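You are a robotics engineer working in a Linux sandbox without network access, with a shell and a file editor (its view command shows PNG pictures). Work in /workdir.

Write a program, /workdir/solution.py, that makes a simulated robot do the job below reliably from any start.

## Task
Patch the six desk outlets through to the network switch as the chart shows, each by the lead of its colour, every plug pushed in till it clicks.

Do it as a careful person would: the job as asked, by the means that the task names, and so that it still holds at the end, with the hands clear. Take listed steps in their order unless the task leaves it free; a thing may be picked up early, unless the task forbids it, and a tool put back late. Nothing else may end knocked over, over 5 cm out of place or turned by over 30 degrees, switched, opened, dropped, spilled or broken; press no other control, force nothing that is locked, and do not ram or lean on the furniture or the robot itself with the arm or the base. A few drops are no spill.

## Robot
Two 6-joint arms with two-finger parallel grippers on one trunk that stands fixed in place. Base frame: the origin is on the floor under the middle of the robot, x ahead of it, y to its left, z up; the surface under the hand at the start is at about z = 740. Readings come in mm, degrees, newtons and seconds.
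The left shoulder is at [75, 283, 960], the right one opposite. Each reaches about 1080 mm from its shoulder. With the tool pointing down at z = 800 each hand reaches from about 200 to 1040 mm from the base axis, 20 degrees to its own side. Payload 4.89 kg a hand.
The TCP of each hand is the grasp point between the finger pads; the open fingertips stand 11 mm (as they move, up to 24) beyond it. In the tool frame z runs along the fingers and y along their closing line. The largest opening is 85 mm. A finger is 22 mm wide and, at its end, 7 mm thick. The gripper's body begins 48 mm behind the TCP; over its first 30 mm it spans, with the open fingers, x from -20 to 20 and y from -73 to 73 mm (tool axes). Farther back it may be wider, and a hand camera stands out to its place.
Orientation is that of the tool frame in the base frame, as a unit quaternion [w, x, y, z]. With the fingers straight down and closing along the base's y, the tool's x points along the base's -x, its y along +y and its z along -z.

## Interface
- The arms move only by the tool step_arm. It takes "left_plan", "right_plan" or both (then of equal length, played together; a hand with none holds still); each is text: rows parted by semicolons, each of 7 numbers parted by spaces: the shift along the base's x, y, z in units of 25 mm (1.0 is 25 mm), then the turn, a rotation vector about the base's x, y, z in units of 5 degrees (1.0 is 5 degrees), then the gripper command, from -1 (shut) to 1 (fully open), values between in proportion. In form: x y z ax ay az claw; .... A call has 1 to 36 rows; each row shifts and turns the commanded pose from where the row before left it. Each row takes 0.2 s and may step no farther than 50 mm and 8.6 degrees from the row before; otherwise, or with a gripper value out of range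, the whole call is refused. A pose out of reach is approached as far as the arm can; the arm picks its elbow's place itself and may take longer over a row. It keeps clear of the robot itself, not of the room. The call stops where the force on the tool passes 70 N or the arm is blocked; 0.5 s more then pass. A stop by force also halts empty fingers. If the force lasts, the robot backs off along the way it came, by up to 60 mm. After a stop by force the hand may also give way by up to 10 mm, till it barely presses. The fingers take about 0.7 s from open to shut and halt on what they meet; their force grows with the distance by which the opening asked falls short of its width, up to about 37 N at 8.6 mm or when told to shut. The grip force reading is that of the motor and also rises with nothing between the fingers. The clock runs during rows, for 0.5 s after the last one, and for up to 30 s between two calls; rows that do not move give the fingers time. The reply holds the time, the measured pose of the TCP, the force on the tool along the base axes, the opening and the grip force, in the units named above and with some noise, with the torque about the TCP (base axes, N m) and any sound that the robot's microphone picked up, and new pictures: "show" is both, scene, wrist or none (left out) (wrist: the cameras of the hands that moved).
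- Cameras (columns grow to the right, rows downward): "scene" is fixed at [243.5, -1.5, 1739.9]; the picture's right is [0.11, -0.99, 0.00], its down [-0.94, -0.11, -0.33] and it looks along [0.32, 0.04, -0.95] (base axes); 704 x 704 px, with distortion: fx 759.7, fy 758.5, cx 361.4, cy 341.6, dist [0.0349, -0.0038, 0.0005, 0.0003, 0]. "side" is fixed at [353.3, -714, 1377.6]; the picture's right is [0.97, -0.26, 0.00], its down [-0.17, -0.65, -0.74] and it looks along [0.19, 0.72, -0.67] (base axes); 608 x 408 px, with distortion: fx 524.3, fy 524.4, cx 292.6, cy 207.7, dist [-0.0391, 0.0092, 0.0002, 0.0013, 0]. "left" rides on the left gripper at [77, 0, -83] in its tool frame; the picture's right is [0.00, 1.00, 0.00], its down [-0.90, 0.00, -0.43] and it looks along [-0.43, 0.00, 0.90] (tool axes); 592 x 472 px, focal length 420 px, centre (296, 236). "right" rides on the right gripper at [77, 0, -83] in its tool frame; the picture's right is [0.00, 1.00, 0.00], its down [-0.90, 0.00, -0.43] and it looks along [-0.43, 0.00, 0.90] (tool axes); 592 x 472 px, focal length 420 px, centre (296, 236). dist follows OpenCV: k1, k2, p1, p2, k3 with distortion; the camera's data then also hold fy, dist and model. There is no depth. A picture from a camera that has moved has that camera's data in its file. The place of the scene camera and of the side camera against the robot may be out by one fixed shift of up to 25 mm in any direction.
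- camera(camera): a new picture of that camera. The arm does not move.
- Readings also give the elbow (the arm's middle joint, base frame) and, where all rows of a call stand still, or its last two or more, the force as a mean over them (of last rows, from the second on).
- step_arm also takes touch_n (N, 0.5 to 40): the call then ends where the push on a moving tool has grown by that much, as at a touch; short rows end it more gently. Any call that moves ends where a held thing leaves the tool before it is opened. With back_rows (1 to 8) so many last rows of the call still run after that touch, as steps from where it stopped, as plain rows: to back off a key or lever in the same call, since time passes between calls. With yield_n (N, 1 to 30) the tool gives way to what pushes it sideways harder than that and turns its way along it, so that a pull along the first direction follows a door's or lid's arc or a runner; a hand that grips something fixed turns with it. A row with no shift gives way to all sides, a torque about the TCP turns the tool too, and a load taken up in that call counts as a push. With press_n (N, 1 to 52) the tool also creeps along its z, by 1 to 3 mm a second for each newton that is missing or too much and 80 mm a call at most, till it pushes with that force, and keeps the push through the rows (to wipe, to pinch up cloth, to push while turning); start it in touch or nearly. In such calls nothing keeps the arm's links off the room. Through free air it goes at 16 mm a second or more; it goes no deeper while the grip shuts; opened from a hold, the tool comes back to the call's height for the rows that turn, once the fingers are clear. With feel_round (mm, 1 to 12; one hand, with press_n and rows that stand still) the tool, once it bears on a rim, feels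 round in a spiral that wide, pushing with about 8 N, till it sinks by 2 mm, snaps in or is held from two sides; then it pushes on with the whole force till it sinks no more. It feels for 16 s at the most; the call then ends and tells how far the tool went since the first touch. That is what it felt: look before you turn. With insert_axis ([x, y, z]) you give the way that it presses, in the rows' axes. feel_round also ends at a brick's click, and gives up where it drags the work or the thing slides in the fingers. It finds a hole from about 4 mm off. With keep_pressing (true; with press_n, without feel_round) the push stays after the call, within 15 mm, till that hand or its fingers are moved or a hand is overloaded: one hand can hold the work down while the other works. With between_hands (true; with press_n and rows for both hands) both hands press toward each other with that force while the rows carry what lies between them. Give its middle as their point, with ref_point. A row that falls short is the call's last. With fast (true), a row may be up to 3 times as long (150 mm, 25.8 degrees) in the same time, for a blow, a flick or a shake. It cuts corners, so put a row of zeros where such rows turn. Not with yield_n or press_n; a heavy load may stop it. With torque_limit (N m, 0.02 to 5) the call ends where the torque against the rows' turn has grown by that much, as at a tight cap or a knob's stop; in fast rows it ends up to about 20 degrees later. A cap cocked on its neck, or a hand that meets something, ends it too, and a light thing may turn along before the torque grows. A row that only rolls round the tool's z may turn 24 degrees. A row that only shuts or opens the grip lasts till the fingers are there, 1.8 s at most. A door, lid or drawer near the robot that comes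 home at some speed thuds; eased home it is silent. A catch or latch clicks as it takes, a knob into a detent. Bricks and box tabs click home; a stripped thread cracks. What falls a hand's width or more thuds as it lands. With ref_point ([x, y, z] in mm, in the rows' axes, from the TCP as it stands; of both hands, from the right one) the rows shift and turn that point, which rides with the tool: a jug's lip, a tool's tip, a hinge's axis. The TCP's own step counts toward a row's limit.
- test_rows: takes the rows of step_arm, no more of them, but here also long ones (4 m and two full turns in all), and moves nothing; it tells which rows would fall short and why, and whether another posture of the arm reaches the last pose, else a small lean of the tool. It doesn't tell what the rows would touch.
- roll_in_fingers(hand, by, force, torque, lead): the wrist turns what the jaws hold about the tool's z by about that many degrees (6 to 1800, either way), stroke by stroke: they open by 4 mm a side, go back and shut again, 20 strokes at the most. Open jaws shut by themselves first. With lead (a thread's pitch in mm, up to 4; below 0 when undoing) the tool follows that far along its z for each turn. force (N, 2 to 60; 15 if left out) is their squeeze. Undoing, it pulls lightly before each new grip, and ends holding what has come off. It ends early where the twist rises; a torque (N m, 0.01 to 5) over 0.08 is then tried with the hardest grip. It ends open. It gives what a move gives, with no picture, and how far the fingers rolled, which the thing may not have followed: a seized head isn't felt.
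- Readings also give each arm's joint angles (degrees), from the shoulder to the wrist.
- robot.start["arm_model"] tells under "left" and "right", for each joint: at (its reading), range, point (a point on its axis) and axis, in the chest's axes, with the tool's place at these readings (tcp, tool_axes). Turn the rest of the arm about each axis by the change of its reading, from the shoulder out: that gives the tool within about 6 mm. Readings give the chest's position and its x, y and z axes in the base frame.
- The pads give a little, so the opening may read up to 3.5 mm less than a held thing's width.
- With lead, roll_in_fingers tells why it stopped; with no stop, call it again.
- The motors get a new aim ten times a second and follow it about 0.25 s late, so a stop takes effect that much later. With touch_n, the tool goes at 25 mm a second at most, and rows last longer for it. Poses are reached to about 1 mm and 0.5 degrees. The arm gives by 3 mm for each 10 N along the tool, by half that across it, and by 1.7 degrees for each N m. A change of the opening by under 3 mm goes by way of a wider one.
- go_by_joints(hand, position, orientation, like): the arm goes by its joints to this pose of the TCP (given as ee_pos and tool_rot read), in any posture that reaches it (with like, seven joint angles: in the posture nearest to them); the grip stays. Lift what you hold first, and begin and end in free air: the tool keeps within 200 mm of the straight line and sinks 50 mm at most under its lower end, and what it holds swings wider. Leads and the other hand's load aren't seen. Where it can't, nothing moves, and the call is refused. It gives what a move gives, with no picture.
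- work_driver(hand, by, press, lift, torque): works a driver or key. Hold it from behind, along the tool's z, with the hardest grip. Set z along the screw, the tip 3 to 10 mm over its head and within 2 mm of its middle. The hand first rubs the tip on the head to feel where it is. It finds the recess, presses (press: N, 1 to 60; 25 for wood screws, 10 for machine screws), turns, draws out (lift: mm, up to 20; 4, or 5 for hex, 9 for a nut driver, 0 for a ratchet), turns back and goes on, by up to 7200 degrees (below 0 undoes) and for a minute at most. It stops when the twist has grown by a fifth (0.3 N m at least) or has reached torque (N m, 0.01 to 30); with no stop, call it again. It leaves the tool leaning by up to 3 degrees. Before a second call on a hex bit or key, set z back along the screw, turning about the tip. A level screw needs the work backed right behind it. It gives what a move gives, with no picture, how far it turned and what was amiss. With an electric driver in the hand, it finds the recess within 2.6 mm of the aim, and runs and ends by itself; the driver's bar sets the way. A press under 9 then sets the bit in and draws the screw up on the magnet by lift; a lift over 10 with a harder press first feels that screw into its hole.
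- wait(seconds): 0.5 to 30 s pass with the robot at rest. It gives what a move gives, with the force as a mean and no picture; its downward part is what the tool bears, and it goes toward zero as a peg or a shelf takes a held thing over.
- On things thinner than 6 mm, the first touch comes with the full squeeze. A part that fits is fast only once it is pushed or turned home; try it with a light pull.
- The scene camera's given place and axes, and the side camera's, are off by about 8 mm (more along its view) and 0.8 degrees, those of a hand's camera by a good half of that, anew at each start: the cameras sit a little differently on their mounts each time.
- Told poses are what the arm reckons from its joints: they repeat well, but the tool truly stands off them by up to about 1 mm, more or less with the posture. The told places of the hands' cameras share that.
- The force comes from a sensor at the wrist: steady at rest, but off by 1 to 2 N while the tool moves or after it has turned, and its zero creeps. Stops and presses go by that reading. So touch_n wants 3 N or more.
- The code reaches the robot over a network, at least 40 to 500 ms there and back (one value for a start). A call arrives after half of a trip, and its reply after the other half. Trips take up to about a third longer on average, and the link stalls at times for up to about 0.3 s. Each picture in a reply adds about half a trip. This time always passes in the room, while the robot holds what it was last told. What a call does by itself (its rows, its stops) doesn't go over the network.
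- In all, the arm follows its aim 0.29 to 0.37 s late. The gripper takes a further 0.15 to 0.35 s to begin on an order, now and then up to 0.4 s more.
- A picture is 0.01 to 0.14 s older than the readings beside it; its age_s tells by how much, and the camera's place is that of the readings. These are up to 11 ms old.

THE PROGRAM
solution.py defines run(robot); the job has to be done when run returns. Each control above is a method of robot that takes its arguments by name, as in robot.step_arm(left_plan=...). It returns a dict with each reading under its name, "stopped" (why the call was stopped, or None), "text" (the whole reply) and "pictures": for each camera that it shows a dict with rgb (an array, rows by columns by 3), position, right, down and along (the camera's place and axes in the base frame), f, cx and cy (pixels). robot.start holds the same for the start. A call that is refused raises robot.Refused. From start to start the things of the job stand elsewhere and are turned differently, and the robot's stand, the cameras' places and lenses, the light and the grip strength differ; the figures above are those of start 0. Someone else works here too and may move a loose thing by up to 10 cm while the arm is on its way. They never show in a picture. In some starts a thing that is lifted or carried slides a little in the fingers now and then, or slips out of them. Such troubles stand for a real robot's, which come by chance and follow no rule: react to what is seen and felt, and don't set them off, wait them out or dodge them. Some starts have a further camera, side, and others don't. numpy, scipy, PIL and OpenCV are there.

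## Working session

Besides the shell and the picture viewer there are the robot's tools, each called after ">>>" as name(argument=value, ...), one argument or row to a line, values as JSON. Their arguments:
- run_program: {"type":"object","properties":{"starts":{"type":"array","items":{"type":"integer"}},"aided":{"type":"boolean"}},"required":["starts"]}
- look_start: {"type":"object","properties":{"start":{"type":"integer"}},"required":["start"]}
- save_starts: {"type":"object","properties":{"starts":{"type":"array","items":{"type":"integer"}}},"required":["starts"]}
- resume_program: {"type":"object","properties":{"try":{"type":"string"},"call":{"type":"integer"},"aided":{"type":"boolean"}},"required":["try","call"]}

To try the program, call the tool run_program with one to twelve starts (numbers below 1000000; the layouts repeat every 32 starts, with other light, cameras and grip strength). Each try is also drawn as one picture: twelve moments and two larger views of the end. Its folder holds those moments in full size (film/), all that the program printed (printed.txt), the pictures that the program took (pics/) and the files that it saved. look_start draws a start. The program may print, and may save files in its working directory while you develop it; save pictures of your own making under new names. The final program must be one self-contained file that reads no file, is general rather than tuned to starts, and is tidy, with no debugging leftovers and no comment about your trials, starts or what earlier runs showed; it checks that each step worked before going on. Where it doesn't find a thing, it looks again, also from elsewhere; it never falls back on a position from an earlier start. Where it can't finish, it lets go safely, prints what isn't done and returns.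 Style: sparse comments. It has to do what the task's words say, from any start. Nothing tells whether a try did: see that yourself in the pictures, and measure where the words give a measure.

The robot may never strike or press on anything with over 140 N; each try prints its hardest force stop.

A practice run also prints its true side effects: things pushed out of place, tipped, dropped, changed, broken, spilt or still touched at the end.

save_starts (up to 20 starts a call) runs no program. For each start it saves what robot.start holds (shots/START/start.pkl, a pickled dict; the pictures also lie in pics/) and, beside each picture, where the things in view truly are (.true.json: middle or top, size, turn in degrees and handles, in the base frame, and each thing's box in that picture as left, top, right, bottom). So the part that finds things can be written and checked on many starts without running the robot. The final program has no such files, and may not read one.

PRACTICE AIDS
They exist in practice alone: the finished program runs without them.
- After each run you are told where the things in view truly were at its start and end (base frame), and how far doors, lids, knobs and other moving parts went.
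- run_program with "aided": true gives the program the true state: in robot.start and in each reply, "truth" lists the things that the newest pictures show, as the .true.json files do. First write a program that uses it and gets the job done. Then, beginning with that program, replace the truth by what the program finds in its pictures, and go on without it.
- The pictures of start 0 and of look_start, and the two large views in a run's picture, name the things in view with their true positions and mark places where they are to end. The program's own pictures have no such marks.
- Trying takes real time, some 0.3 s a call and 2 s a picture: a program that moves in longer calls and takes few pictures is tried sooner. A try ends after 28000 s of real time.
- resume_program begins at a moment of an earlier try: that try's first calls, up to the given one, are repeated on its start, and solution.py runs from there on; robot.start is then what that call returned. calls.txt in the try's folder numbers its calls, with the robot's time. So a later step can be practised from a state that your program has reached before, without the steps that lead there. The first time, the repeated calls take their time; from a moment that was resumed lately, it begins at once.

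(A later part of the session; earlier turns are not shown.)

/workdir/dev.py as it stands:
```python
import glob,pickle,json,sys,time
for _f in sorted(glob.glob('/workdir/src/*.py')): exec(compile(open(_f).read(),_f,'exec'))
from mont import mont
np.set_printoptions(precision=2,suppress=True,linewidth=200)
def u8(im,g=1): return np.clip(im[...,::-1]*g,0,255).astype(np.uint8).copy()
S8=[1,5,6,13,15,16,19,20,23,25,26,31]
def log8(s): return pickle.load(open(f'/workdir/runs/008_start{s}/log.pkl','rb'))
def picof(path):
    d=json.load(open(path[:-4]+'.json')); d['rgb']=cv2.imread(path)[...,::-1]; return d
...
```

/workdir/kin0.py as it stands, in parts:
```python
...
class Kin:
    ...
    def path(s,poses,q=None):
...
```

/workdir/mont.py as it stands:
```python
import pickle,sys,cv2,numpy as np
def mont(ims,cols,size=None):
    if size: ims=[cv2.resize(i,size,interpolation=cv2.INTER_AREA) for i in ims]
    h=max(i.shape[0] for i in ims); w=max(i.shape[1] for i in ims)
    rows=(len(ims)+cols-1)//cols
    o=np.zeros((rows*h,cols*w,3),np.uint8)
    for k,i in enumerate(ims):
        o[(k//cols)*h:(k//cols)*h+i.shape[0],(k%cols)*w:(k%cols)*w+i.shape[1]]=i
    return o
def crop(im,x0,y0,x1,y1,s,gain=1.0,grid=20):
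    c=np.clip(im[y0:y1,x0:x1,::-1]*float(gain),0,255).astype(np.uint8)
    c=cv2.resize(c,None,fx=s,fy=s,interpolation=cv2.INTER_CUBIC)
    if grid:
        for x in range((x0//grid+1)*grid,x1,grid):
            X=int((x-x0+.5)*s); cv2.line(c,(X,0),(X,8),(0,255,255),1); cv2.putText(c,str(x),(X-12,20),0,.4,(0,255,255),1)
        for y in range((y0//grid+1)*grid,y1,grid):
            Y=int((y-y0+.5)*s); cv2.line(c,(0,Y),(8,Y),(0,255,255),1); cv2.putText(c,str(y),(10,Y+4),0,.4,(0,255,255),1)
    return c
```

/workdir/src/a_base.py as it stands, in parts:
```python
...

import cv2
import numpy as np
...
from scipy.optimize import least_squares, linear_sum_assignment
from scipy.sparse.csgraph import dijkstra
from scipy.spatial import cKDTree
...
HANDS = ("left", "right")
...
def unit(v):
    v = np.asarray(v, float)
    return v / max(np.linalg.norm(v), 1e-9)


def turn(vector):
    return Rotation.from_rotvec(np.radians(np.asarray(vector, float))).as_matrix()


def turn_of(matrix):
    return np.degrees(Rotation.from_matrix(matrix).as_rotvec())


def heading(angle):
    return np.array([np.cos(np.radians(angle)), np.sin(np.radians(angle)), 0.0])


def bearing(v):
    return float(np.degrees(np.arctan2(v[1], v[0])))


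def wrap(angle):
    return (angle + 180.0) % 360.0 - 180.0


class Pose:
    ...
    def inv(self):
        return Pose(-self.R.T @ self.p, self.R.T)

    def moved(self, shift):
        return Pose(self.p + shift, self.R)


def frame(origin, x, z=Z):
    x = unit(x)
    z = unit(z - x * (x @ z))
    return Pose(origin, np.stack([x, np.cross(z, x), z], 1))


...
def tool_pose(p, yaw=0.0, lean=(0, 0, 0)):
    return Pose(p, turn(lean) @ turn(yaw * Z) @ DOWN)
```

View /workdir/tmp/a.png

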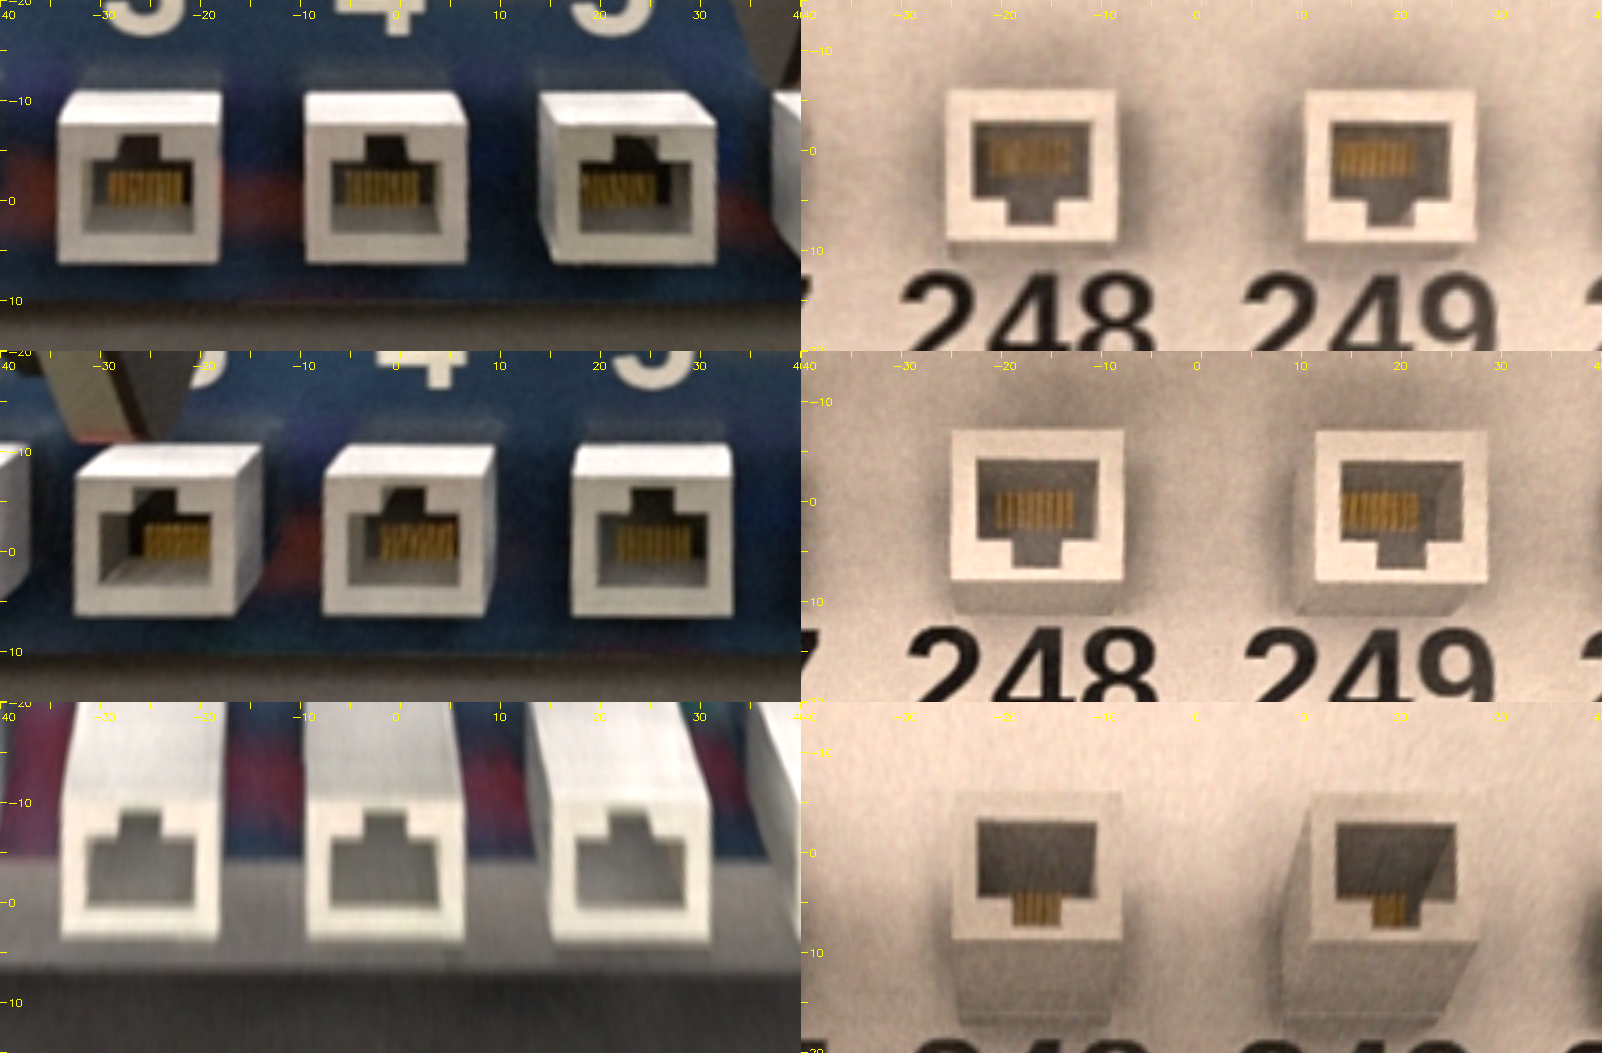

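```bash
cd /workdir && cat > src/c_view.py <<'E'


# Hue and least saturation of each lead's colour.
COLOURS = {"red": (2, 0.40), "orange": (22, 0.54), "yellow": (44, 0.50),
           "green": (130, 0.33), "blue": (218, 0.47), "purple": (263, 0.29)}
LENS = Pose([77, 0, -83], Rotation.from_euler("ZX", [90, -25.3], degrees=True).as_matrix())


class Camera:
    """What is learnt of a hand's camera: how it truly sits against its told place, and its colour cast."""

    def __init__(self):
        self.mount, self.cast = Pose(), np.ones(3, np.float32)

    def balance(self, pictures):
        pixels = np.concatenate([cv2.blur(p["rgb"], (5, 5))[:300:3, ::3].reshape(-1, 3) for p in pictures]) + 0.5
        grey = pixels[(np.ptp(pixels, axis=1) < 0.35 * pixels.max(1))]
        mat = grey[grey.sum(1) <= np.percentile(grey.sum(1), 50)].mean(0)
        self.cast = (mat / mat.mean()).astype(np.float32)


class View:
    def __init__(self, picture, camera):
        self.camera = camera
        self.f = np.array([picture["f"], picture.get("fy", picture["f"])], float)
        self.centre = np.array([picture["cx"], picture["cy"]], float) - 0.5
        self.rgb = np.ascontiguousarray(picture["rgb"]).astype(np.float32) / camera.cast
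        axes = np.stack([picture["right"], picture["down"], picture["along"]], 1)
        self.told = Pose(picture["position"], Rotation.from_matrix(axes).as_matrix())

    @property
    def pose(self):
        return self.told @ self.camera.mount

    def project(self, points, pose=None):
        local = (pose or self.pose).inv()(points)
        return local[..., :2] / np.maximum(local[..., 2:], 1.0) * self.f + self.centre

    def ray(self, pixel):
        return self.pose.R @ unit([*(np.asarray(pixel) - self.centre) / self.f, 1.0])

    def sample(self, points, image=None):
        pixels = self.project(points).astype(np.float32)
        return cv2.remap(self.rgb if image is None else image, pixels, None, cv2.INTER_LINEAR)

    def shows(self, points):
        """Which points are in the picture and not behind the open fingers."""
        pixels = self.project(points)
        across, down = np.moveaxis((pixels - self.centre) / self.f, -1, 0)
        inside = ((pixels > 1) & (pixels < np.array(self.rgb.shape[1::-1]) - 2)).all(-1)
        return inside & ((down < 0.15) | (np.abs(across) < 0.27))


class Sheet:
    """A pixel grid on the x-y plane of a pose: columns run along x, rows along y."""

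    def __init__(self, plane, xs, ys, grain):
        self.plane, self.grain, self.corner = plane, grain, np.array([xs[0], ys[0]], float)
        u, v = np.meshgrid(np.arange(xs[0], xs[1] + grain / 2, grain), np.arange(ys[0], ys[1] + grain / 2, grain))
        self.points = plane(np.stack([u, v, 0 * u], -1))

    def point(self, pixels):
        flat = np.asarray(pixels, float) * self.grain + self.corner
        return self.plane(np.concatenate([flat, 0 * flat[..., :1]], -1))

    def pixel(self, points):
        return (self.plane.inv()(points)[..., :2] - self.corner) / self.grain

    def draw(self, views):
        """The sheet as the nearest camera sees each of its points; black where none does."""
        image, nearest = np.zeros(self.points.shape, np.float32), np.full(self.points.shape[:2], np.inf)
        for view in views:
            away = np.where(view.shows(self.points), np.linalg.norm(self.points - view.pose.p, axis=-1), np.inf)
            image[away < nearest] = view.sample(self.points)[away < nearest]
            nearest = np.minimum(nearest, away)
        return image


def level(origin, yaw=0.0):
    """A level plane as one reads it from the robot's side: x to the right, y toward the reader."""
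    return frame(origin, heading(yaw - 90), -Z)


def viewpoint(target, distance, yaw=0.0, lean=(0, 0, 0)):
    """The tool pose that has the target in the middle of the hand camera's picture."""
    tool = tool_pose([0, 0, 0], yaw, lean)
    return tool.moved(target - (tool @ LENS)([0, 0, distance]))


def ramp(values, low, high):
    return np.clip((values - low) / (high - low), 0, 1)


def disc(diameter):
    return cv2.getStructuringElement(cv2.MORPH_ELLIPSE, (int(diameter) | 1,) * 2)


def hsv_of(rgb, blur=0.7):
    return cv2.cvtColor(cv2.GaussianBlur(rgb, (0, 0), blur), cv2.COLOR_RGB2HSV)


def tint(hsv, colour):
    """How surely each pixel has a lead's colour, from 0 to 1."""
    hue, least = COLOURS[colour]
    return (ramp(np.abs(wrap(hsv[..., 0] - hue)), 13, 8) * ramp(hsv[..., 1], least - 0.1, least + 0.1)
            * ramp(hsv[..., 1] * hsv[..., 2], 6, 14)).astype(np.float32)


def blobs(mask):
    """The boxes (left, top, width, height) and areas of a mask's connected parts, and its labels."""
    _, labels, stats, _ = cv2.connectedComponentsWithStats(mask.astype(np.uint8))
    return stats[1:, :4], stats[1:, 4], labels
E
cat > src/d_fixtures.py <<'E'


TABLE = 740.0


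class Fixture:
    """A box with a row of jacks. Its frame is in the middle of the jacks' faces, x away from the robot, z up."""

    def __init__(self, count, pitch, height, facing, boxes):
        self.count, self.pitch, self.height, self.facing = count, pitch, height, facing
        self.boxes = np.array(boxes, float)
        self.pose = None

    def place(self, origin, yaw):
        self.pose = frame(origin, heading(yaw))

    @property
    def yaw(self):
        return bearing(self.pose.R[:, 0])

    def jack(self, index, pose=None):
        return (pose or self.pose) @ Pose([0, ((self.count - 1) / 2 - index) * self.pitch, 0], self.facing)

    def distance(self, points):
        local = self.pose.inv()(points)[..., None, :]
        beyond = np.maximum(self.boxes[:, 0] - local, local - self.boxes[:, 1])
        return (np.linalg.norm(np.maximum(beyond, 0), axis=-1) + np.minimum(beyond.max(-1), 0)).min(-1)


def new_switch():
    return Fixture(8, 26.0, TABLE + 48, np.eye(3), [[(0, -100, -8), (10, 100, 9)], [(9, -108, -48), (75, 108, 34)]])


def new_outlets():
    return Fixture(6, 36.0, TABLE + 40, frame([0, 0, 0], -Z, -X).R,
                   [[(-8, -99, -10), (7, 99, 0)], [(-28, -111, -40), (43, 111, -9)]])


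def find_switch(switch, views):
    """Looks for the row of white port numbers on the switch's blue top."""
    sheet = Sheet(level([0, 0, switch.height + 34]), (-450, 300), (-1000, -550), 1.0)
    hsv = hsv_of(sheet.draw(views))
    blue = (np.abs(wrap(hsv[..., 0] - 211)) < 14) & (hsv[..., 1] > 0.22)
    top = cv2.morphologyEx(blue.astype(np.uint8), cv2.MORPH_CLOSE, disc(19)) > 0
    ground = cv2.morphologyEx(hsv[..., 2], cv2.MORPH_OPEN, disc(11))
    boxes, _, _ = blobs(top & (hsv[..., 1] < 0.25) & (hsv[..., 2] > 1.35 * ground))
    boxes = boxes[(boxes[:, 3] > 12) & (boxes[:, 3] < 25) & (boxes[:, 2] > 4) & (boxes[:, 2] < 20)]
    marks = sheet.point(boxes[:, :2] + (boxes[:, 2:] - 1) / 2)
    shares = np.linspace(0, 1, switch.count)[:, None]
    for first, last in itertools.permutations(marks, 2):
        if first[1] > last[1] and abs(np.linalg.norm(last - first) / switch.pitch - switch.count + 1) < 0.4:
            if (cKDTree(marks).query(first + shares * (last - first))[0] < 4).sum() >= switch.count - 1:
                yaw = bearing(first - last) - 90
                switch.place((first + last) / 2 - 22 * heading(yaw) - 34 * Z, yaw)
                return True
    return False


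def find_outlets(outlets, views):
    """Looks for the white slab of the outlet strip with its dark openings."""
    sheet = Sheet(level([0, 0, outlets.height - 5]), (-200, 550), (-1000, -550), 2.0)
    hsv = hsv_of(sheet.draw(views), 0.5)
    pale = hsv[..., 2] * ramp(hsv[..., 1], 0.35, 0.2).astype(np.float32)
    v, u = np.mgrid[-60:61:2, -130:131:2]
    best = 0.55
    for yaw in range(-16, 17, 2):
        across, back = np.tensordot(turn(yaw * Z)[:2, :2], [u, v], 1)
        slab = (np.abs(across) < 110) & (back > -43) & (back < 28)
        holes = (np.abs(across % outlets.pitch - outlets.pitch / 2) < 6) & (np.abs(back) < 5)
        scores = cv2.matchTemplate(pale, (slab & ~holes).astype(np.float32), cv2.TM_CCOEFF_NORMED)
        _, score, _, corner = cv2.minMaxLoc(scores)
        if score > best:
            best = score
            outlets.place(sheet.point(np.add(corner, [65, 30])) + 5 * Z, yaw)
    return best > 0.55


def spot_jack(view, jack, reach):
    """The pixel at the middle of a jack's opening, looked for within reach of where it should be."""
    def edges(image):
        return cv2.GaussianBlur(image, (0, 0), 1.5) - cv2.GaussianBlur(image, (0, 0), 7)

    face = jack @ frame([0, 0, 0], Y, X)
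    sheet = Sheet(face, (-10 - reach[0], 10 + reach[0]), (-10 - reach[1], 10 + reach[1]), 0.2)
    if not view.shows(face([[-8, -7, 0], [8, -7, 0], [-8, 8, 0], [8, 8, 0]])).all():
        return None
    v, u = np.mgrid[-50:51, -50:51] * 0.2
    hole = np.maximum(ramp(np.abs(u), 6.1, 5.9) * ramp(np.abs(v), 4.1, 3.9),
                      ramp(np.abs(u), 2.6, 2.4) * ramp(np.abs(v - 3), 3.7, 3.5))
    model = edges(-hole.astype(np.float32))[19:-14, 12:-12]
    seen = edges(np.log(view.sample(sheet.points).mean(-1) + 20))[19:-14, 12:-12]
    scores = cv2.matchTemplate(seen, model, cv2.TM_CCOEFF_NORMED)
    _, score, _, (column, row) = cv2.minMaxLoc(scores[1:-1, 1:-1])
    if score < 0.5:
        return None
    peak = scores[row:row + 3, column:column + 3]
    fine = [np.clip((a - c) / min(2 * (a - 2 * b + c), -1e-6), -1, 1) for a, b, c in (peak[1], peak[:, 1])]
    return view.project(sheet.point(np.add([column + 51, row + 51], fine)))


def gauge(fixture, camera, views):
    """Fits the fixture's place, and how the camera sits on the hand, to the jacks seen from several sides."""
    def split(x):
        return frame(x[:3], heading(x[3])), Pose(x[4:7], turn(x[7:]))

    def misses(x):
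        pose, mount = split(x)
        lenses = {view: view.told @ mount for view in views}
        jacks = [fixture.jack(i, pose).p for i in range(fixture.count)]
        return np.array([view.project(jacks[i], lenses[view]) - pixel for view, i, pixel in marks])

    def residuals(x):
        return np.concatenate([misses(x).ravel(), [x[2] - fixture.height], x[4:7] / 5, x[7:] / 0.6])

    x = np.array([*fixture.pose.p, fixture.yaw, *camera.mount.p, *turn_of(camera.mount.R)])
    for reach in ((11, 16), (5, 7), (3, 3)):
        marks = [(v, i, spot_jack(v, fixture.jack(i), reach)) for v in views for i in range(fixture.count)]
        marks = [mark for mark in marks if mark[2] is not None]
        if len(marks) < 10:
            return False
        for loss in ("soft_l1", "cauchy"):
            x = least_squares(residuals, x, loss=loss, f_scale=1.5).x
        fixture.pose, camera.mount = split(x)
    good = np.linalg.norm(misses(x), axis=1) < 3
    trace("gauge", x, len(marks), good.sum(), np.sqrt(np.mean(misses(x)[good] ** 2)))
    ends = {i for (_, i, _), fits in zip(marks, good) if fits}
    return good.sum() >= 10 and len({v for (v, _, _), fits in zip(marks, good) if fits}) >= 3 and (
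        {0, fixture.count - 1} <= ends or len(ends) >= fixture.count - 2)
E
sed -i 's/^import cv2$/import itertools\n\nimport cv2/' src/a_base.py
sed -i '/self.mount = {h: Pose() for h in HANDS}/d' src/b_arm.py
cat >> dev.py <<'E'
def trace(*a): print(*a)
def survey8(s):
    L=log8(s); cams={h:Camera() for h in HANDS}
    for h in HANDS: cams[h].balance([r['pictures'][h] for r in L[:2]])
    return cams,[View(r['pictures'][h],cams[h]) for r in L[:2] for h in HANDS],L
E
cat > tmp/c3.py <<'E'
import sys; sys.path.insert(0,'/workdir')
from dev import *
print(LENS.R.T)
ims=[]
for s in S8:
    cams,views,L=survey8(s); t=time.time()
    sw,ou=new_switch(),new_outlets()
    a=find_switch(sw,views); b=find_outlets(ou,views)
    print(s,cams['left'].cast,a and (sw.pose.p,round(sw.yaw,1)),b and (ou.pose.p,ou.yaw),round(time.time()-t,1))
    if s in (1,13,25,26):
      for fx,dz in ((sw,34),(ou,-9)):
        sh=Sheet(level(fx.pose.p+dz*Z,fx.yaw),(-150,150),(-90,50),0.4); im=u8(sh.draw(views),1.3)
        for bx in fx.boxes:
            c=np.array([[bx[i,0],bx[j,1],dz] for i,j in((0,0),(0,1),(1,1),(1,0))]); cv2.polylines(im,[sh.pixel(fx.pose(c)).round().astype(np.int32)],True,(0,255,0))
        ims.append(im)
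cv2.imwrite('tmp/a.png',mont(ims,2))
E
python3 tmp/c3.py
```

```text
[[ 0.    1.   -0.  ]
 [-0.9   0.   -0.43]
 [-0.43  0.    0.9 ]]
1 [1.05 1.   0.96] False (array([ 782., -232.,  780.]), 0.0) 1.0Traceback (most recent call last):
  File "/workdir/tmp/c3.py", line 12, in <module>
    sh=Sheet(level(fx.pose.p+dz*Z,fx.yaw),(-150,150),(-90,50),0.4); im=u8(sh.draw(views),1.3)
                   ^^^^^^^^^
AttributeError: 'NoneType' object has no attribute 'p'
```

View /workdir/tmp/a.png

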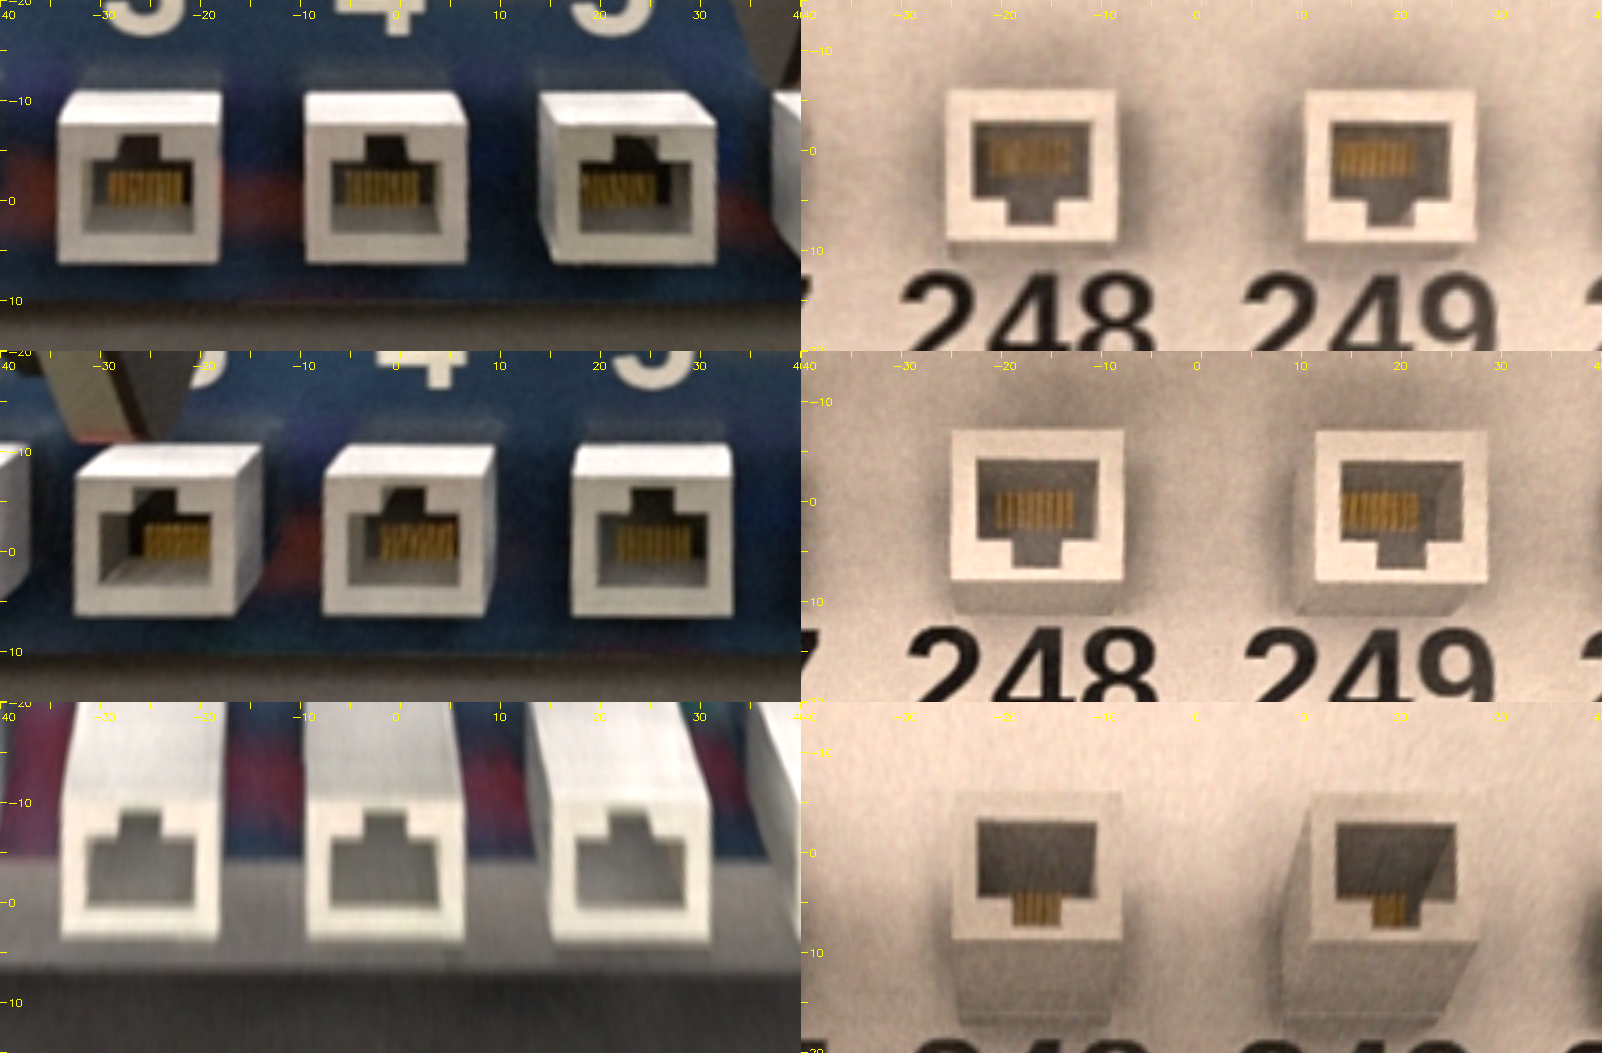

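```bash
cd /workdir && cat > tmp/c4.py <<'E'
import sys; sys.path.insert(0,'/workdir')
from dev import *
ims=[]
for s in (1,13):
    cams,views,L=survey8(s)
    sheet = Sheet(level([0, 0, 822]), (-350, 150), (-880, -680), 0.6)
    im=sheet.draw(views); hsv = hsv_of(im)
    blue = (np.abs(wrap(hsv[..., 0] - 211)) < 14) & (hsv[..., 1] > 0.22)
    ims+=[u8(im,1.3),u8(np.stack([blue*255.,(hsv[...,1]<.25)*hsv[...,2],0*blue],-1))]
cv2.imwrite('tmp/a.png',mont(ims,2))
E
python3 tmp/c4.py
```

```text
(no output)
```

View /workdir/tmp/a.png

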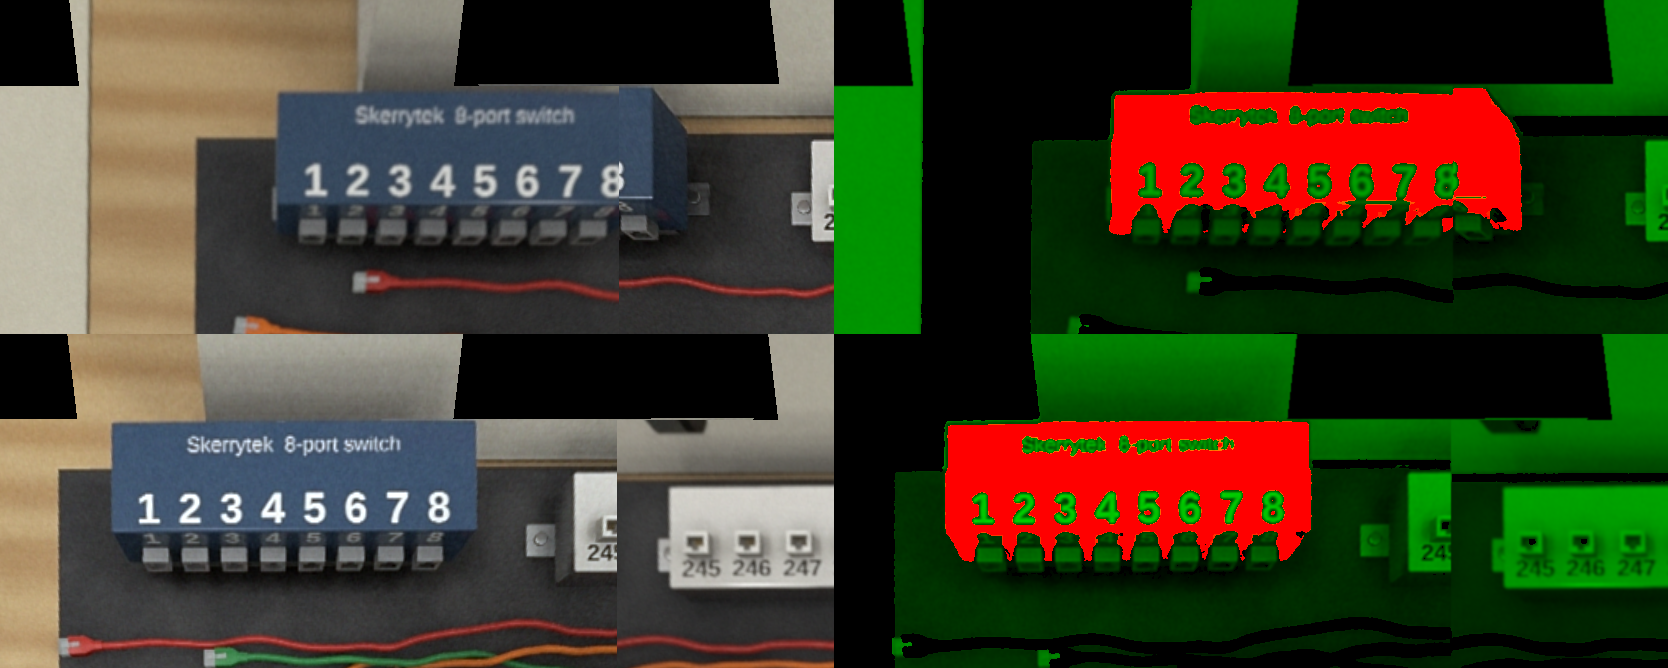

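```bash
cd /workdir && python3 - <<'E'
import re
s=open('src/d_fixtures.py').read()
a=s.index('def find_switch'); b=s.index('def find_outlets')
s=s[:a]+'''def find_switch(switch, views):
    """Looks for the row of white port numbers on the switch's blue top."""
    sheet = Sheet(level([0, 0, switch.height + 34]), (-450, 300), (-1000, -550), 1.0)
    shares = np.linspace(0, 1, switch.count)[:, None]
    for view in views:
        image = sheet.draw([view])
        hsv, red = hsv_of(image), cv2.GaussianBlur(image[..., 0], (0, 0), 0.7)
        blue = (np.abs(wrap(hsv[..., 0] - 211)) < 14) & (hsv[..., 1] > 0.22)
        top = cv2.morphologyEx(blue.astype(np.uint8), cv2.MORPH_CLOSE, disc(21)) > 0
        ground, peak = cv2.morphologyEx(red, cv2.MORPH_OPEN, disc(11)), cv2.dilate(red * top, disc(15))
        boxes, _, _ = blobs(top & (red > 1.5 * ground) & (red > 0.4 * ground + 0.6 * peak))
        boxes = boxes[(boxes[:, 3] > 12) & (boxes[:, 3] < 25) & (boxes[:, 2] > 4) & (boxes[:, 2] < 20)]
        marks = sheet.point(boxes[:, :2] + (boxes[:, 2:] - 1) / 2)
        for first, last in itertools.permutations(marks, 2):
            if first[1] > last[1] and abs(np.linalg.norm(last - first) / switch.pitch - switch.count + 1.2) < 0.5:
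                if (cKDTree(marks).query(first + shares * (last - first))[0] < 4).sum() >= switch.count - 1:
                    yaw = bearing(first - last) - 90
                    switch.place((first + last) / 2 - 22 * heading(yaw) - 34 * Z, yaw)
                    trace("span", np.linalg.norm(last - first) / 7)
                    return True
    return False


'''+s[b:]
open('src/d_fixtures.py','w').write(s)
E
python3 tmp/c3.py
```

```text
[[ 0.    1.   -0.  ]
 [-0.9   0.   -0.43]
 [-0.43  0.    0.9 ]]
span 25.428671749400824
1 [1.05 1.   0.96] (array([749.75,  71.56, 788.  ]), -0.2) (array([ 782., -232.,  780.]), 0.0) 0.4
5 [1.04 1.   0.97] False (array([ 828., -286.,  780.]), 0.0) 0.9
span 24.928571428571427
6 [1.03 1.01 0.97] (array([704.5 , 126.75, 788.  ]), 0.0) (array([ 732., -196.,  780.]), 0.0) 0.3
span 24.857553362784387
13 [1.1 1.  0.9] (array([754.  , 173.37, 788.  ]), 0.3) (array([ 774., -134.,  780.]), 0.0) 0.3
span 25.3575452684367
15 [1.02 0.97 1.01] (array([708.5 , 224.37, 788.  ]), -0.3) (array([734., -84., 780.]), 0.0) 0.4
span 25.143262983737568
16 [1.1 1.  0.9] (array([756.  ,  31.62, 788.  ]), -0.3) (array([ 778., -280.,  780.]), 0.0) 0.3
span 25.858030766128362
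19 [1.08 1.   0.92] (array([753.25, 171.82, 788.  ]), 0.5) (array([ 784., -142.,  780.]), 0.0) 0.3
span 24.500416489587792
20 [1.   0.97 1.03] (array([754.5 , 176.12, 788.  ]), 0.3) (array([ 784., -130.,  780.]), 0.0) 0.3
span 25.285815173325773
23 [1.03 1.01 0.96] (array([798.25, 121.06, 788.  ]), -0.2) (array([ 828., -180.,  780.]), 0.0) 0.4
span 25.928571428571427
25 [1.06 0.97 0.97] (array([755.5 , 175.75, 788.  ]), 0.0) (array([ 786., -130.,  780.]), 0.0) 0.5
span 25.143262983737568
26 [1.12 0.97 0.91] (array([757.  ,  76.88, 788.  ]), 0.3) (array([ 774., -234.,  780.]), 0.0) 0.3
span 25.857537487122766
31 [0.99 0.99 1.02] (array([798.  , 124.38, 788.  ]), 0.3) (array([ 830., -184.,  780.]), 0.0) 0.3
```

View /workdir/tmp/a.png

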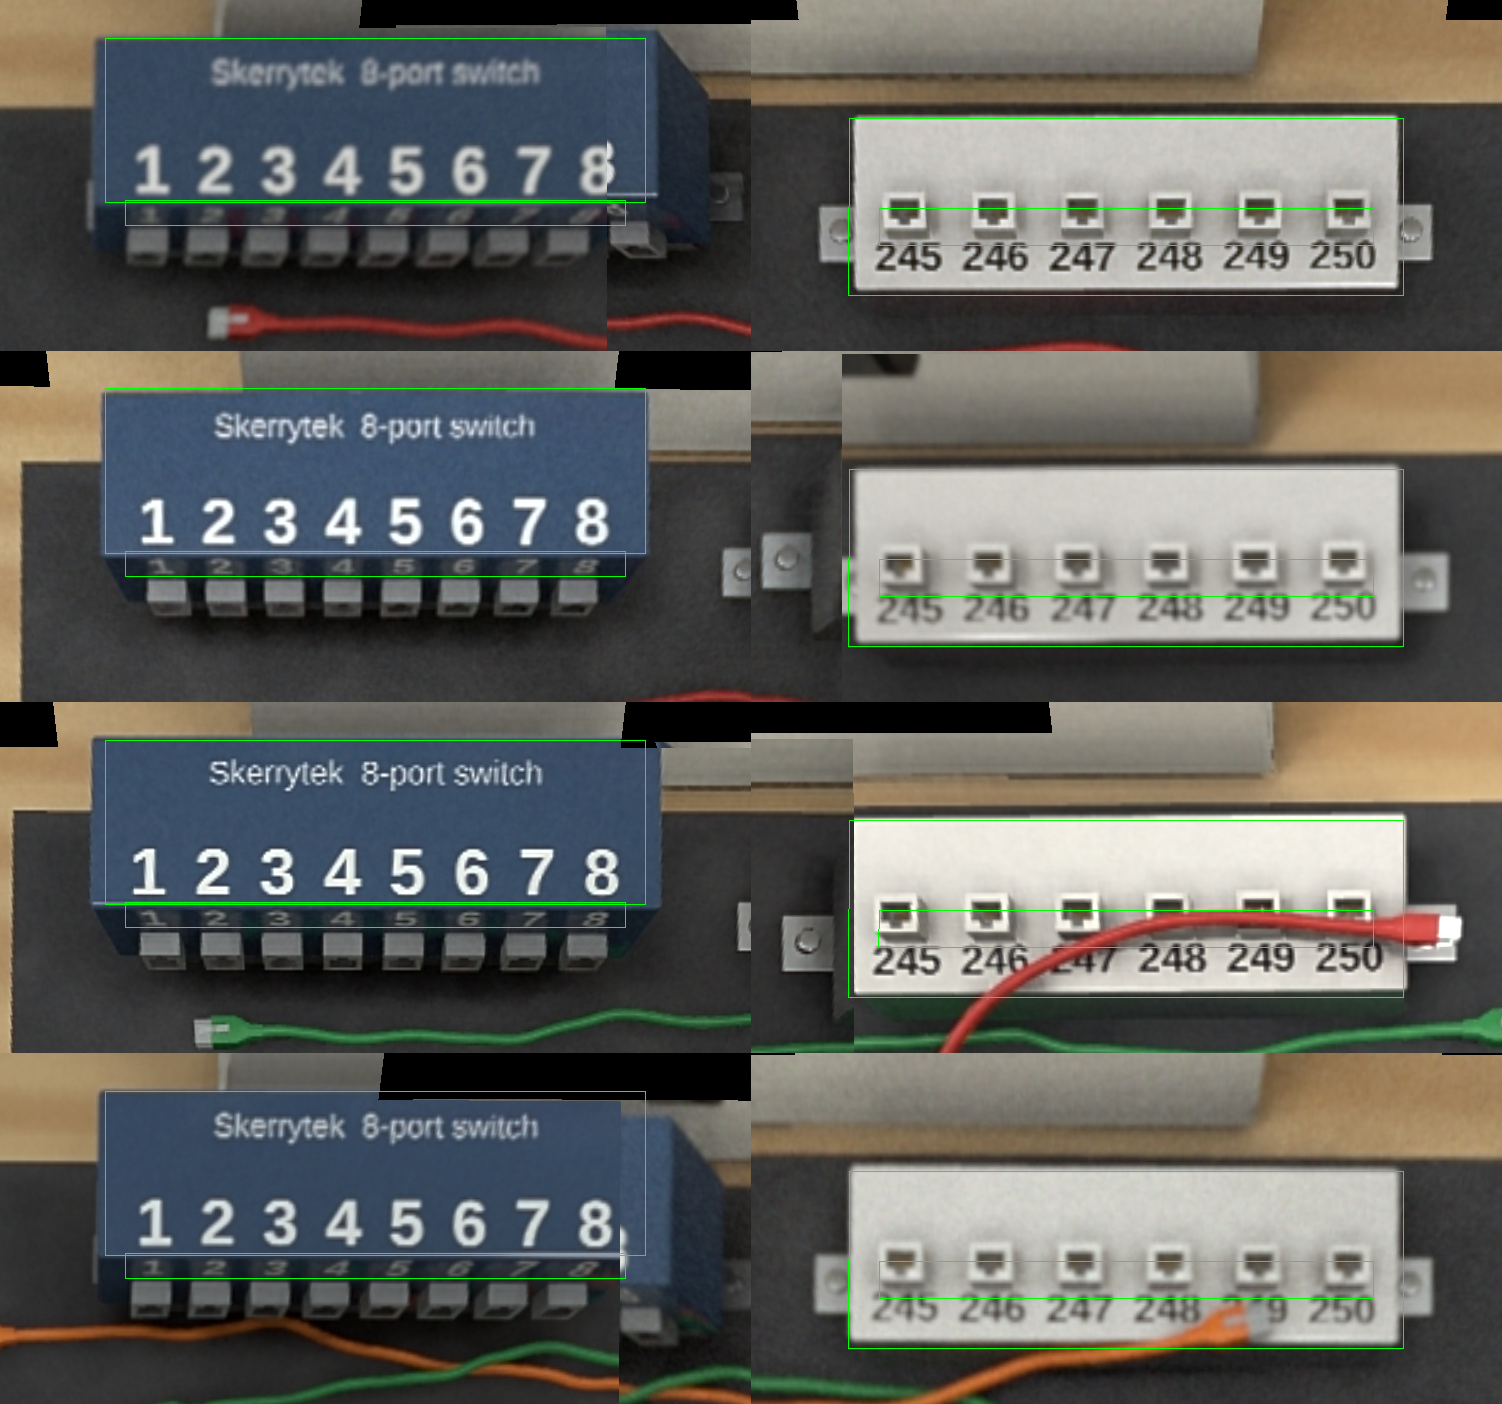

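```bash
cd /workdir && sed -i 's/switch.height + 34/switch.height + 25/; s/- 34 \* Z/- 25 * Z/; s/- switch.count + 1.2) < 0.5/- switch.count + 1) < 0.5/; /trace("span"/d' src/d_fixtures.py && cat > src/f_leads.py <<'E'


def thin_parts(hsv, colour, grain):
    """The mask of a lead's colour, without specks and without things too broad to be a lead."""
    mask = (tint(hsv, colour) > 0.5).astype(np.uint8)
    hue, least = COLOURS[colour]
    akin = ((np.abs(wrap(hsv[..., 0] - hue)) < 16) & (hsv[..., 1] > least - 0.06)).astype(np.uint8)
    broad = cv2.morphologyEx(akin, cv2.MORPH_OPEN, disc(23 / grain))
    mask[cv2.dilate(broad, disc(31 / grain)) > 0] = 0
    mask = cv2.morphologyEx(mask, cv2.MORPH_OPEN, disc(2.5 / grain))
    _, areas, labels = blobs(mask)
    mask = np.append(False, areas * grain ** 2 > 30)[labels].astype(np.uint8)
    return cv2.morphologyEx(mask, cv2.MORPH_CLOSE, disc(5 / grain))


def centre_line(mask, cover, grain):
    """The longest course along a mask, which may pass under what `cover` marks, as pixels 2 mm apart."""
    depth = cv2.GaussianBlur(cv2.distanceTransform(mask, cv2.DIST_L2, 5), (0, 0), 1 / grain)
    ridge = np.argwhere((mask > 0) & (depth > cv2.dilate(depth, disc(3)) - 0.55))[:, ::-1]
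    ridge = ridge[np.unique((ridge * grain // 2), axis=0, return_index=True)[1]]
    if not 8 < len(ridge) < 4000:
        return None
    pairs = cKDTree(ridge).query_pairs(200 / grain, output_type="ndarray")
    lengths = np.linalg.norm(ridge[pairs[:, 0]] - ridge[pairs[:, 1]], axis=1) * grain
    tree = minimum_spanning_tree(sparse.coo_matrix((lengths, pairs.T), (len(ridge),) * 2)).tocoo()
    bare = cv2.dilate(cover | mask, disc(9 / grain)) == 0
    for k in np.flatnonzero(tree.data > 10):
        u, v = np.linspace(ridge[tree.row[k]], ridge[tree.col[k]], 30).round().astype(int).T
        if bare[v, u].mean() * tree.data[k] > 8 + 0.2 * tree.data[k]:
            tree.data[k] = 0
    tree = tree.tocsr()
    tree.eliminate_zeros()
    courses, groups = [], connected_components(tree, directed=False)[1]
    for group in np.argsort(-np.bincount(groups))[:3]:
        end = np.argmax(groups == group)
        for _ in range(2):
            far, before = dijkstra(tree, False, end, return_predecessors=True)
            end = np.argmax(np.where(np.isinf(far), -1, far))
        chain = [end]
        while before[chain[-1]] >= 0:
            chain.append(before[chain[-1]])
        courses.append((far[end], far[end] - far[chain], ridge[chain]))
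    length, marks, course = max(courses, key=lambda c: c[0])
    if length < 25:
        return None
    even = np.stack([np.interp(np.arange(0, length, 2.0), marks, c) for c in course.T], 1)
    return ndimage.gaussian_filter1d(even, 2, axis=0, mode="nearest")


def plug_at_end(line, mask, sheet):
    """The rough pose of the plug at a course's last point, or None if the course ends without one."""
    spots = sheet.point(np.argwhere(mask)[:, ::-1])
    place = frame(line[-1], line[-4] - line[max(-16, -len(line))])
    for _ in range(3):
        local = place.inv()(spots)
        near = local[(np.abs(local[:, 1]) < 10) & (local[:, 0] > -36) & (local[:, 0] < 12)]
        if len(near) < 10:
            return None
        front = np.percentile(near[:, 0], 98)
        boot, neck = near[near[:, 0] > front - 11], near[near[:, 0] < front - 20]
        if len(neck):
            place = frame(place([front, boot[:, 1].mean(), 0]), place.R @ (boot.mean(0) - neck.mean(0)))
    return place if len(boot) * sheet.grain ** 2 > 80 else None


class Lead:
    """A lead as it lies: its course from the left end to the right, its plugs, and the colours that cross over it."""

    def __init__(self, colour, line, masks, sheet):
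        self.colour = colour
        self.line = sheet.point(line if sheet.point(line[0])[1] > sheet.point(line[-1])[1] else line[::-1])
        self.length = np.linalg.norm(np.diff(self.line, axis=0), axis=1).sum()
        self.plugs = {"left": plug_at_end(self.line[::-1], masks[colour], sheet),
                      "right": plug_at_end(self.line, masks[colour], sheet)}
        u, v = sheet.pixel(self.line).round().astype(int).T
        hidden = masks[colour][v, u] == 0
        self.under = {c for c, mask in masks.items() if c != colour and (hidden & (mask[v, u] > 0)).any()}


class Desk:
    """The leads on a patch of the desk, as some views show them."""

    def __init__(self, views, sheet, fixtures):
        self.sheet, image = sheet, sheet.draw(views)
        hsv = hsv_of(image)
        behind = np.min([f.pose.inv()(sheet.points)[..., 0] for f in fixtures], 0) > 110
        self.masks = {c: thin_parts(hsv, c, sheet.grain) * ~behind for c in COLOURS}
        boxes = np.min([f.distance(sheet.points) for f in fixtures], 0) < 12
        self.cover = (boxes | np.any(list(self.masks.values()), 0)).astype(np.uint8)

    def lead(self, colour):
        line = centre_line(self.masks[colour], self.cover, self.sheet.grain)
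        return None if line is None else Lead(colour, line, self.masks, self.sheet)
E
sed -i 's/from scipy.sparse.csgraph import dijkstra/from scipy.sparse.csgraph import connected_components, dijkstra, minimum_spanning_tree/' src/a_base.py
cat >> dev.py <<'E'
BGR={'red':(0,0,255),'orange':(0,140,255),'yellow':(0,255,255),'green':(0,255,0),'blue':(255,120,0),'purple':(255,0,200)}
def drawdesk(desk,views,leads):
    im=u8(desk.sheet.draw(views),1.3)
    for l in leads:
        if l is None: continue
        cv2.polylines(im,[desk.sheet.pixel(l.line).round().astype(np.int32)],False,(255,255,255),1)
        for p in l.plugs.values():
            if p is not None:
                a,b=desk.sheet.pixel(p([[0,0,0],[25,0,0]])).round().astype(int); cv2.arrowedLine(im,tuple(a),tuple(b),BGR[l.colour],1)
    return im
E
cat > tmp/c5.py <<'E'
import sys; sys.path.insert(0,'/workdir')
from dev import *
ims=[]
for s in S8:
    cams,views,L=survey8(s); t=time.time()
    sw,ou=new_switch(),new_outlets()
    find_outlets(ou,views)
    if not find_switch(sw,views): sw.place(ou.pose.p+[-28,306,8],0)
    desk=Desk(views,Sheet(level([0,0,744]),(-500,560),(-920,-270),1.0),[sw,ou])
    leads=[desk.lead(c) for c in COLOURS]
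    print(s,'%.1fs'%(time.time()-t),[(l.colour[0],int(l.length),''.join(c[0] for c in l.under),''.join(h[0] for h,p in l.plugs.items() if p is None)) if l else None for l in leads])
    if s in (1,15,23,26,13,31): ims.append(drawdesk(desk,views,leads)[:560,60:1040])
cv2.imwrite('tmp/a.png',mont(ims,2))
E
python3 tmp/c5.py
```

```text
1 2.6s [('r', 540, '', ''), ('o', 541, 'g', ''), ('y', 543, '', ''), ('g', 541, 'o', ''), ('b', 538, 'y', ''), ('p', 541, 'by', '')]
5 2.6s [('r', 543, '', ''), ('o', 541, 'r', ''), ('y', 544, '', ''), ('g', 543, 'b', ''), ('b', 672, 'g', ''), ('p', 537, '', '')]
6 2.2s [('r', 556, '', ''), ('o', 556, '', ''), ('y', 554, '', ''), ('g', 554, '', ''), ('b', 555, '', ''), ('p', 558, '', '')]
13 2.1s [('r', 548, '', ''), ('o', 549, '', ''), ('y', 549, 'b', ''), ('g', 560, 'o', ''), ('b', 549, '', ''), ('p', 543, '', '')]
15 2.0s [('r', 546, 'bg', ''), ('o', 547, '', ''), ('y', 545, '', ''), ('g', 547, 'b', ''), ('b', 270, '', 'l'), ('p', 550, '', '')]
16 2.1s [('r', 550, '', ''), ('o', 552, '', ''), ('y', 550, '', ''), ('g', 546, '', ''), ('b', 550, '', ''), ('p', 548, '', '')]
19 2.3s [('r', 554, 'b', ''), ('o', 553, '', ''), ('y', 555, '', ''), ('g', 546, '', ''), ('b', 568, '', 'l'), ('p', 551, '', '')]
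20 2.4s [('r', 541, '', ''), ('o', 541, 'g', ''), ('y', 543, '', ''), ('g', 543, '', ''), ('b', 541, '', ''), ('p', 541, '', '')]
23 2.2s [('r', 361, '', 'l'), ('o', 538, '', ''), ('y', 539, '', ''), ('g', 542, 'r', ''), ('b', 539, '', ''), ('p', 535, '', '')]
25 2.7s [('r', 575, '', ''), ('o', 552, 'r', ''), ('y', 549, '', ''), ('g', 548, 'r', ''), ('b', 547, 'r', ''), ('p', 551, '', '')]
26 2.4s [('r', 554, 'bp', ''), ('o', 552, 'g', ''), ('y', 552, 'p', ''), ('g', 546, 'o', ''), ('b', 551, '', ''), ('p', 545, '', '')]
31 2.4s [('r', 551, 'b', ''), ('o', 550, '', ''), ('y', 549, '', ''), ('g', 545, '', ''), ('b', 542, 'py', ''), ('p', 544, '', '')]
```

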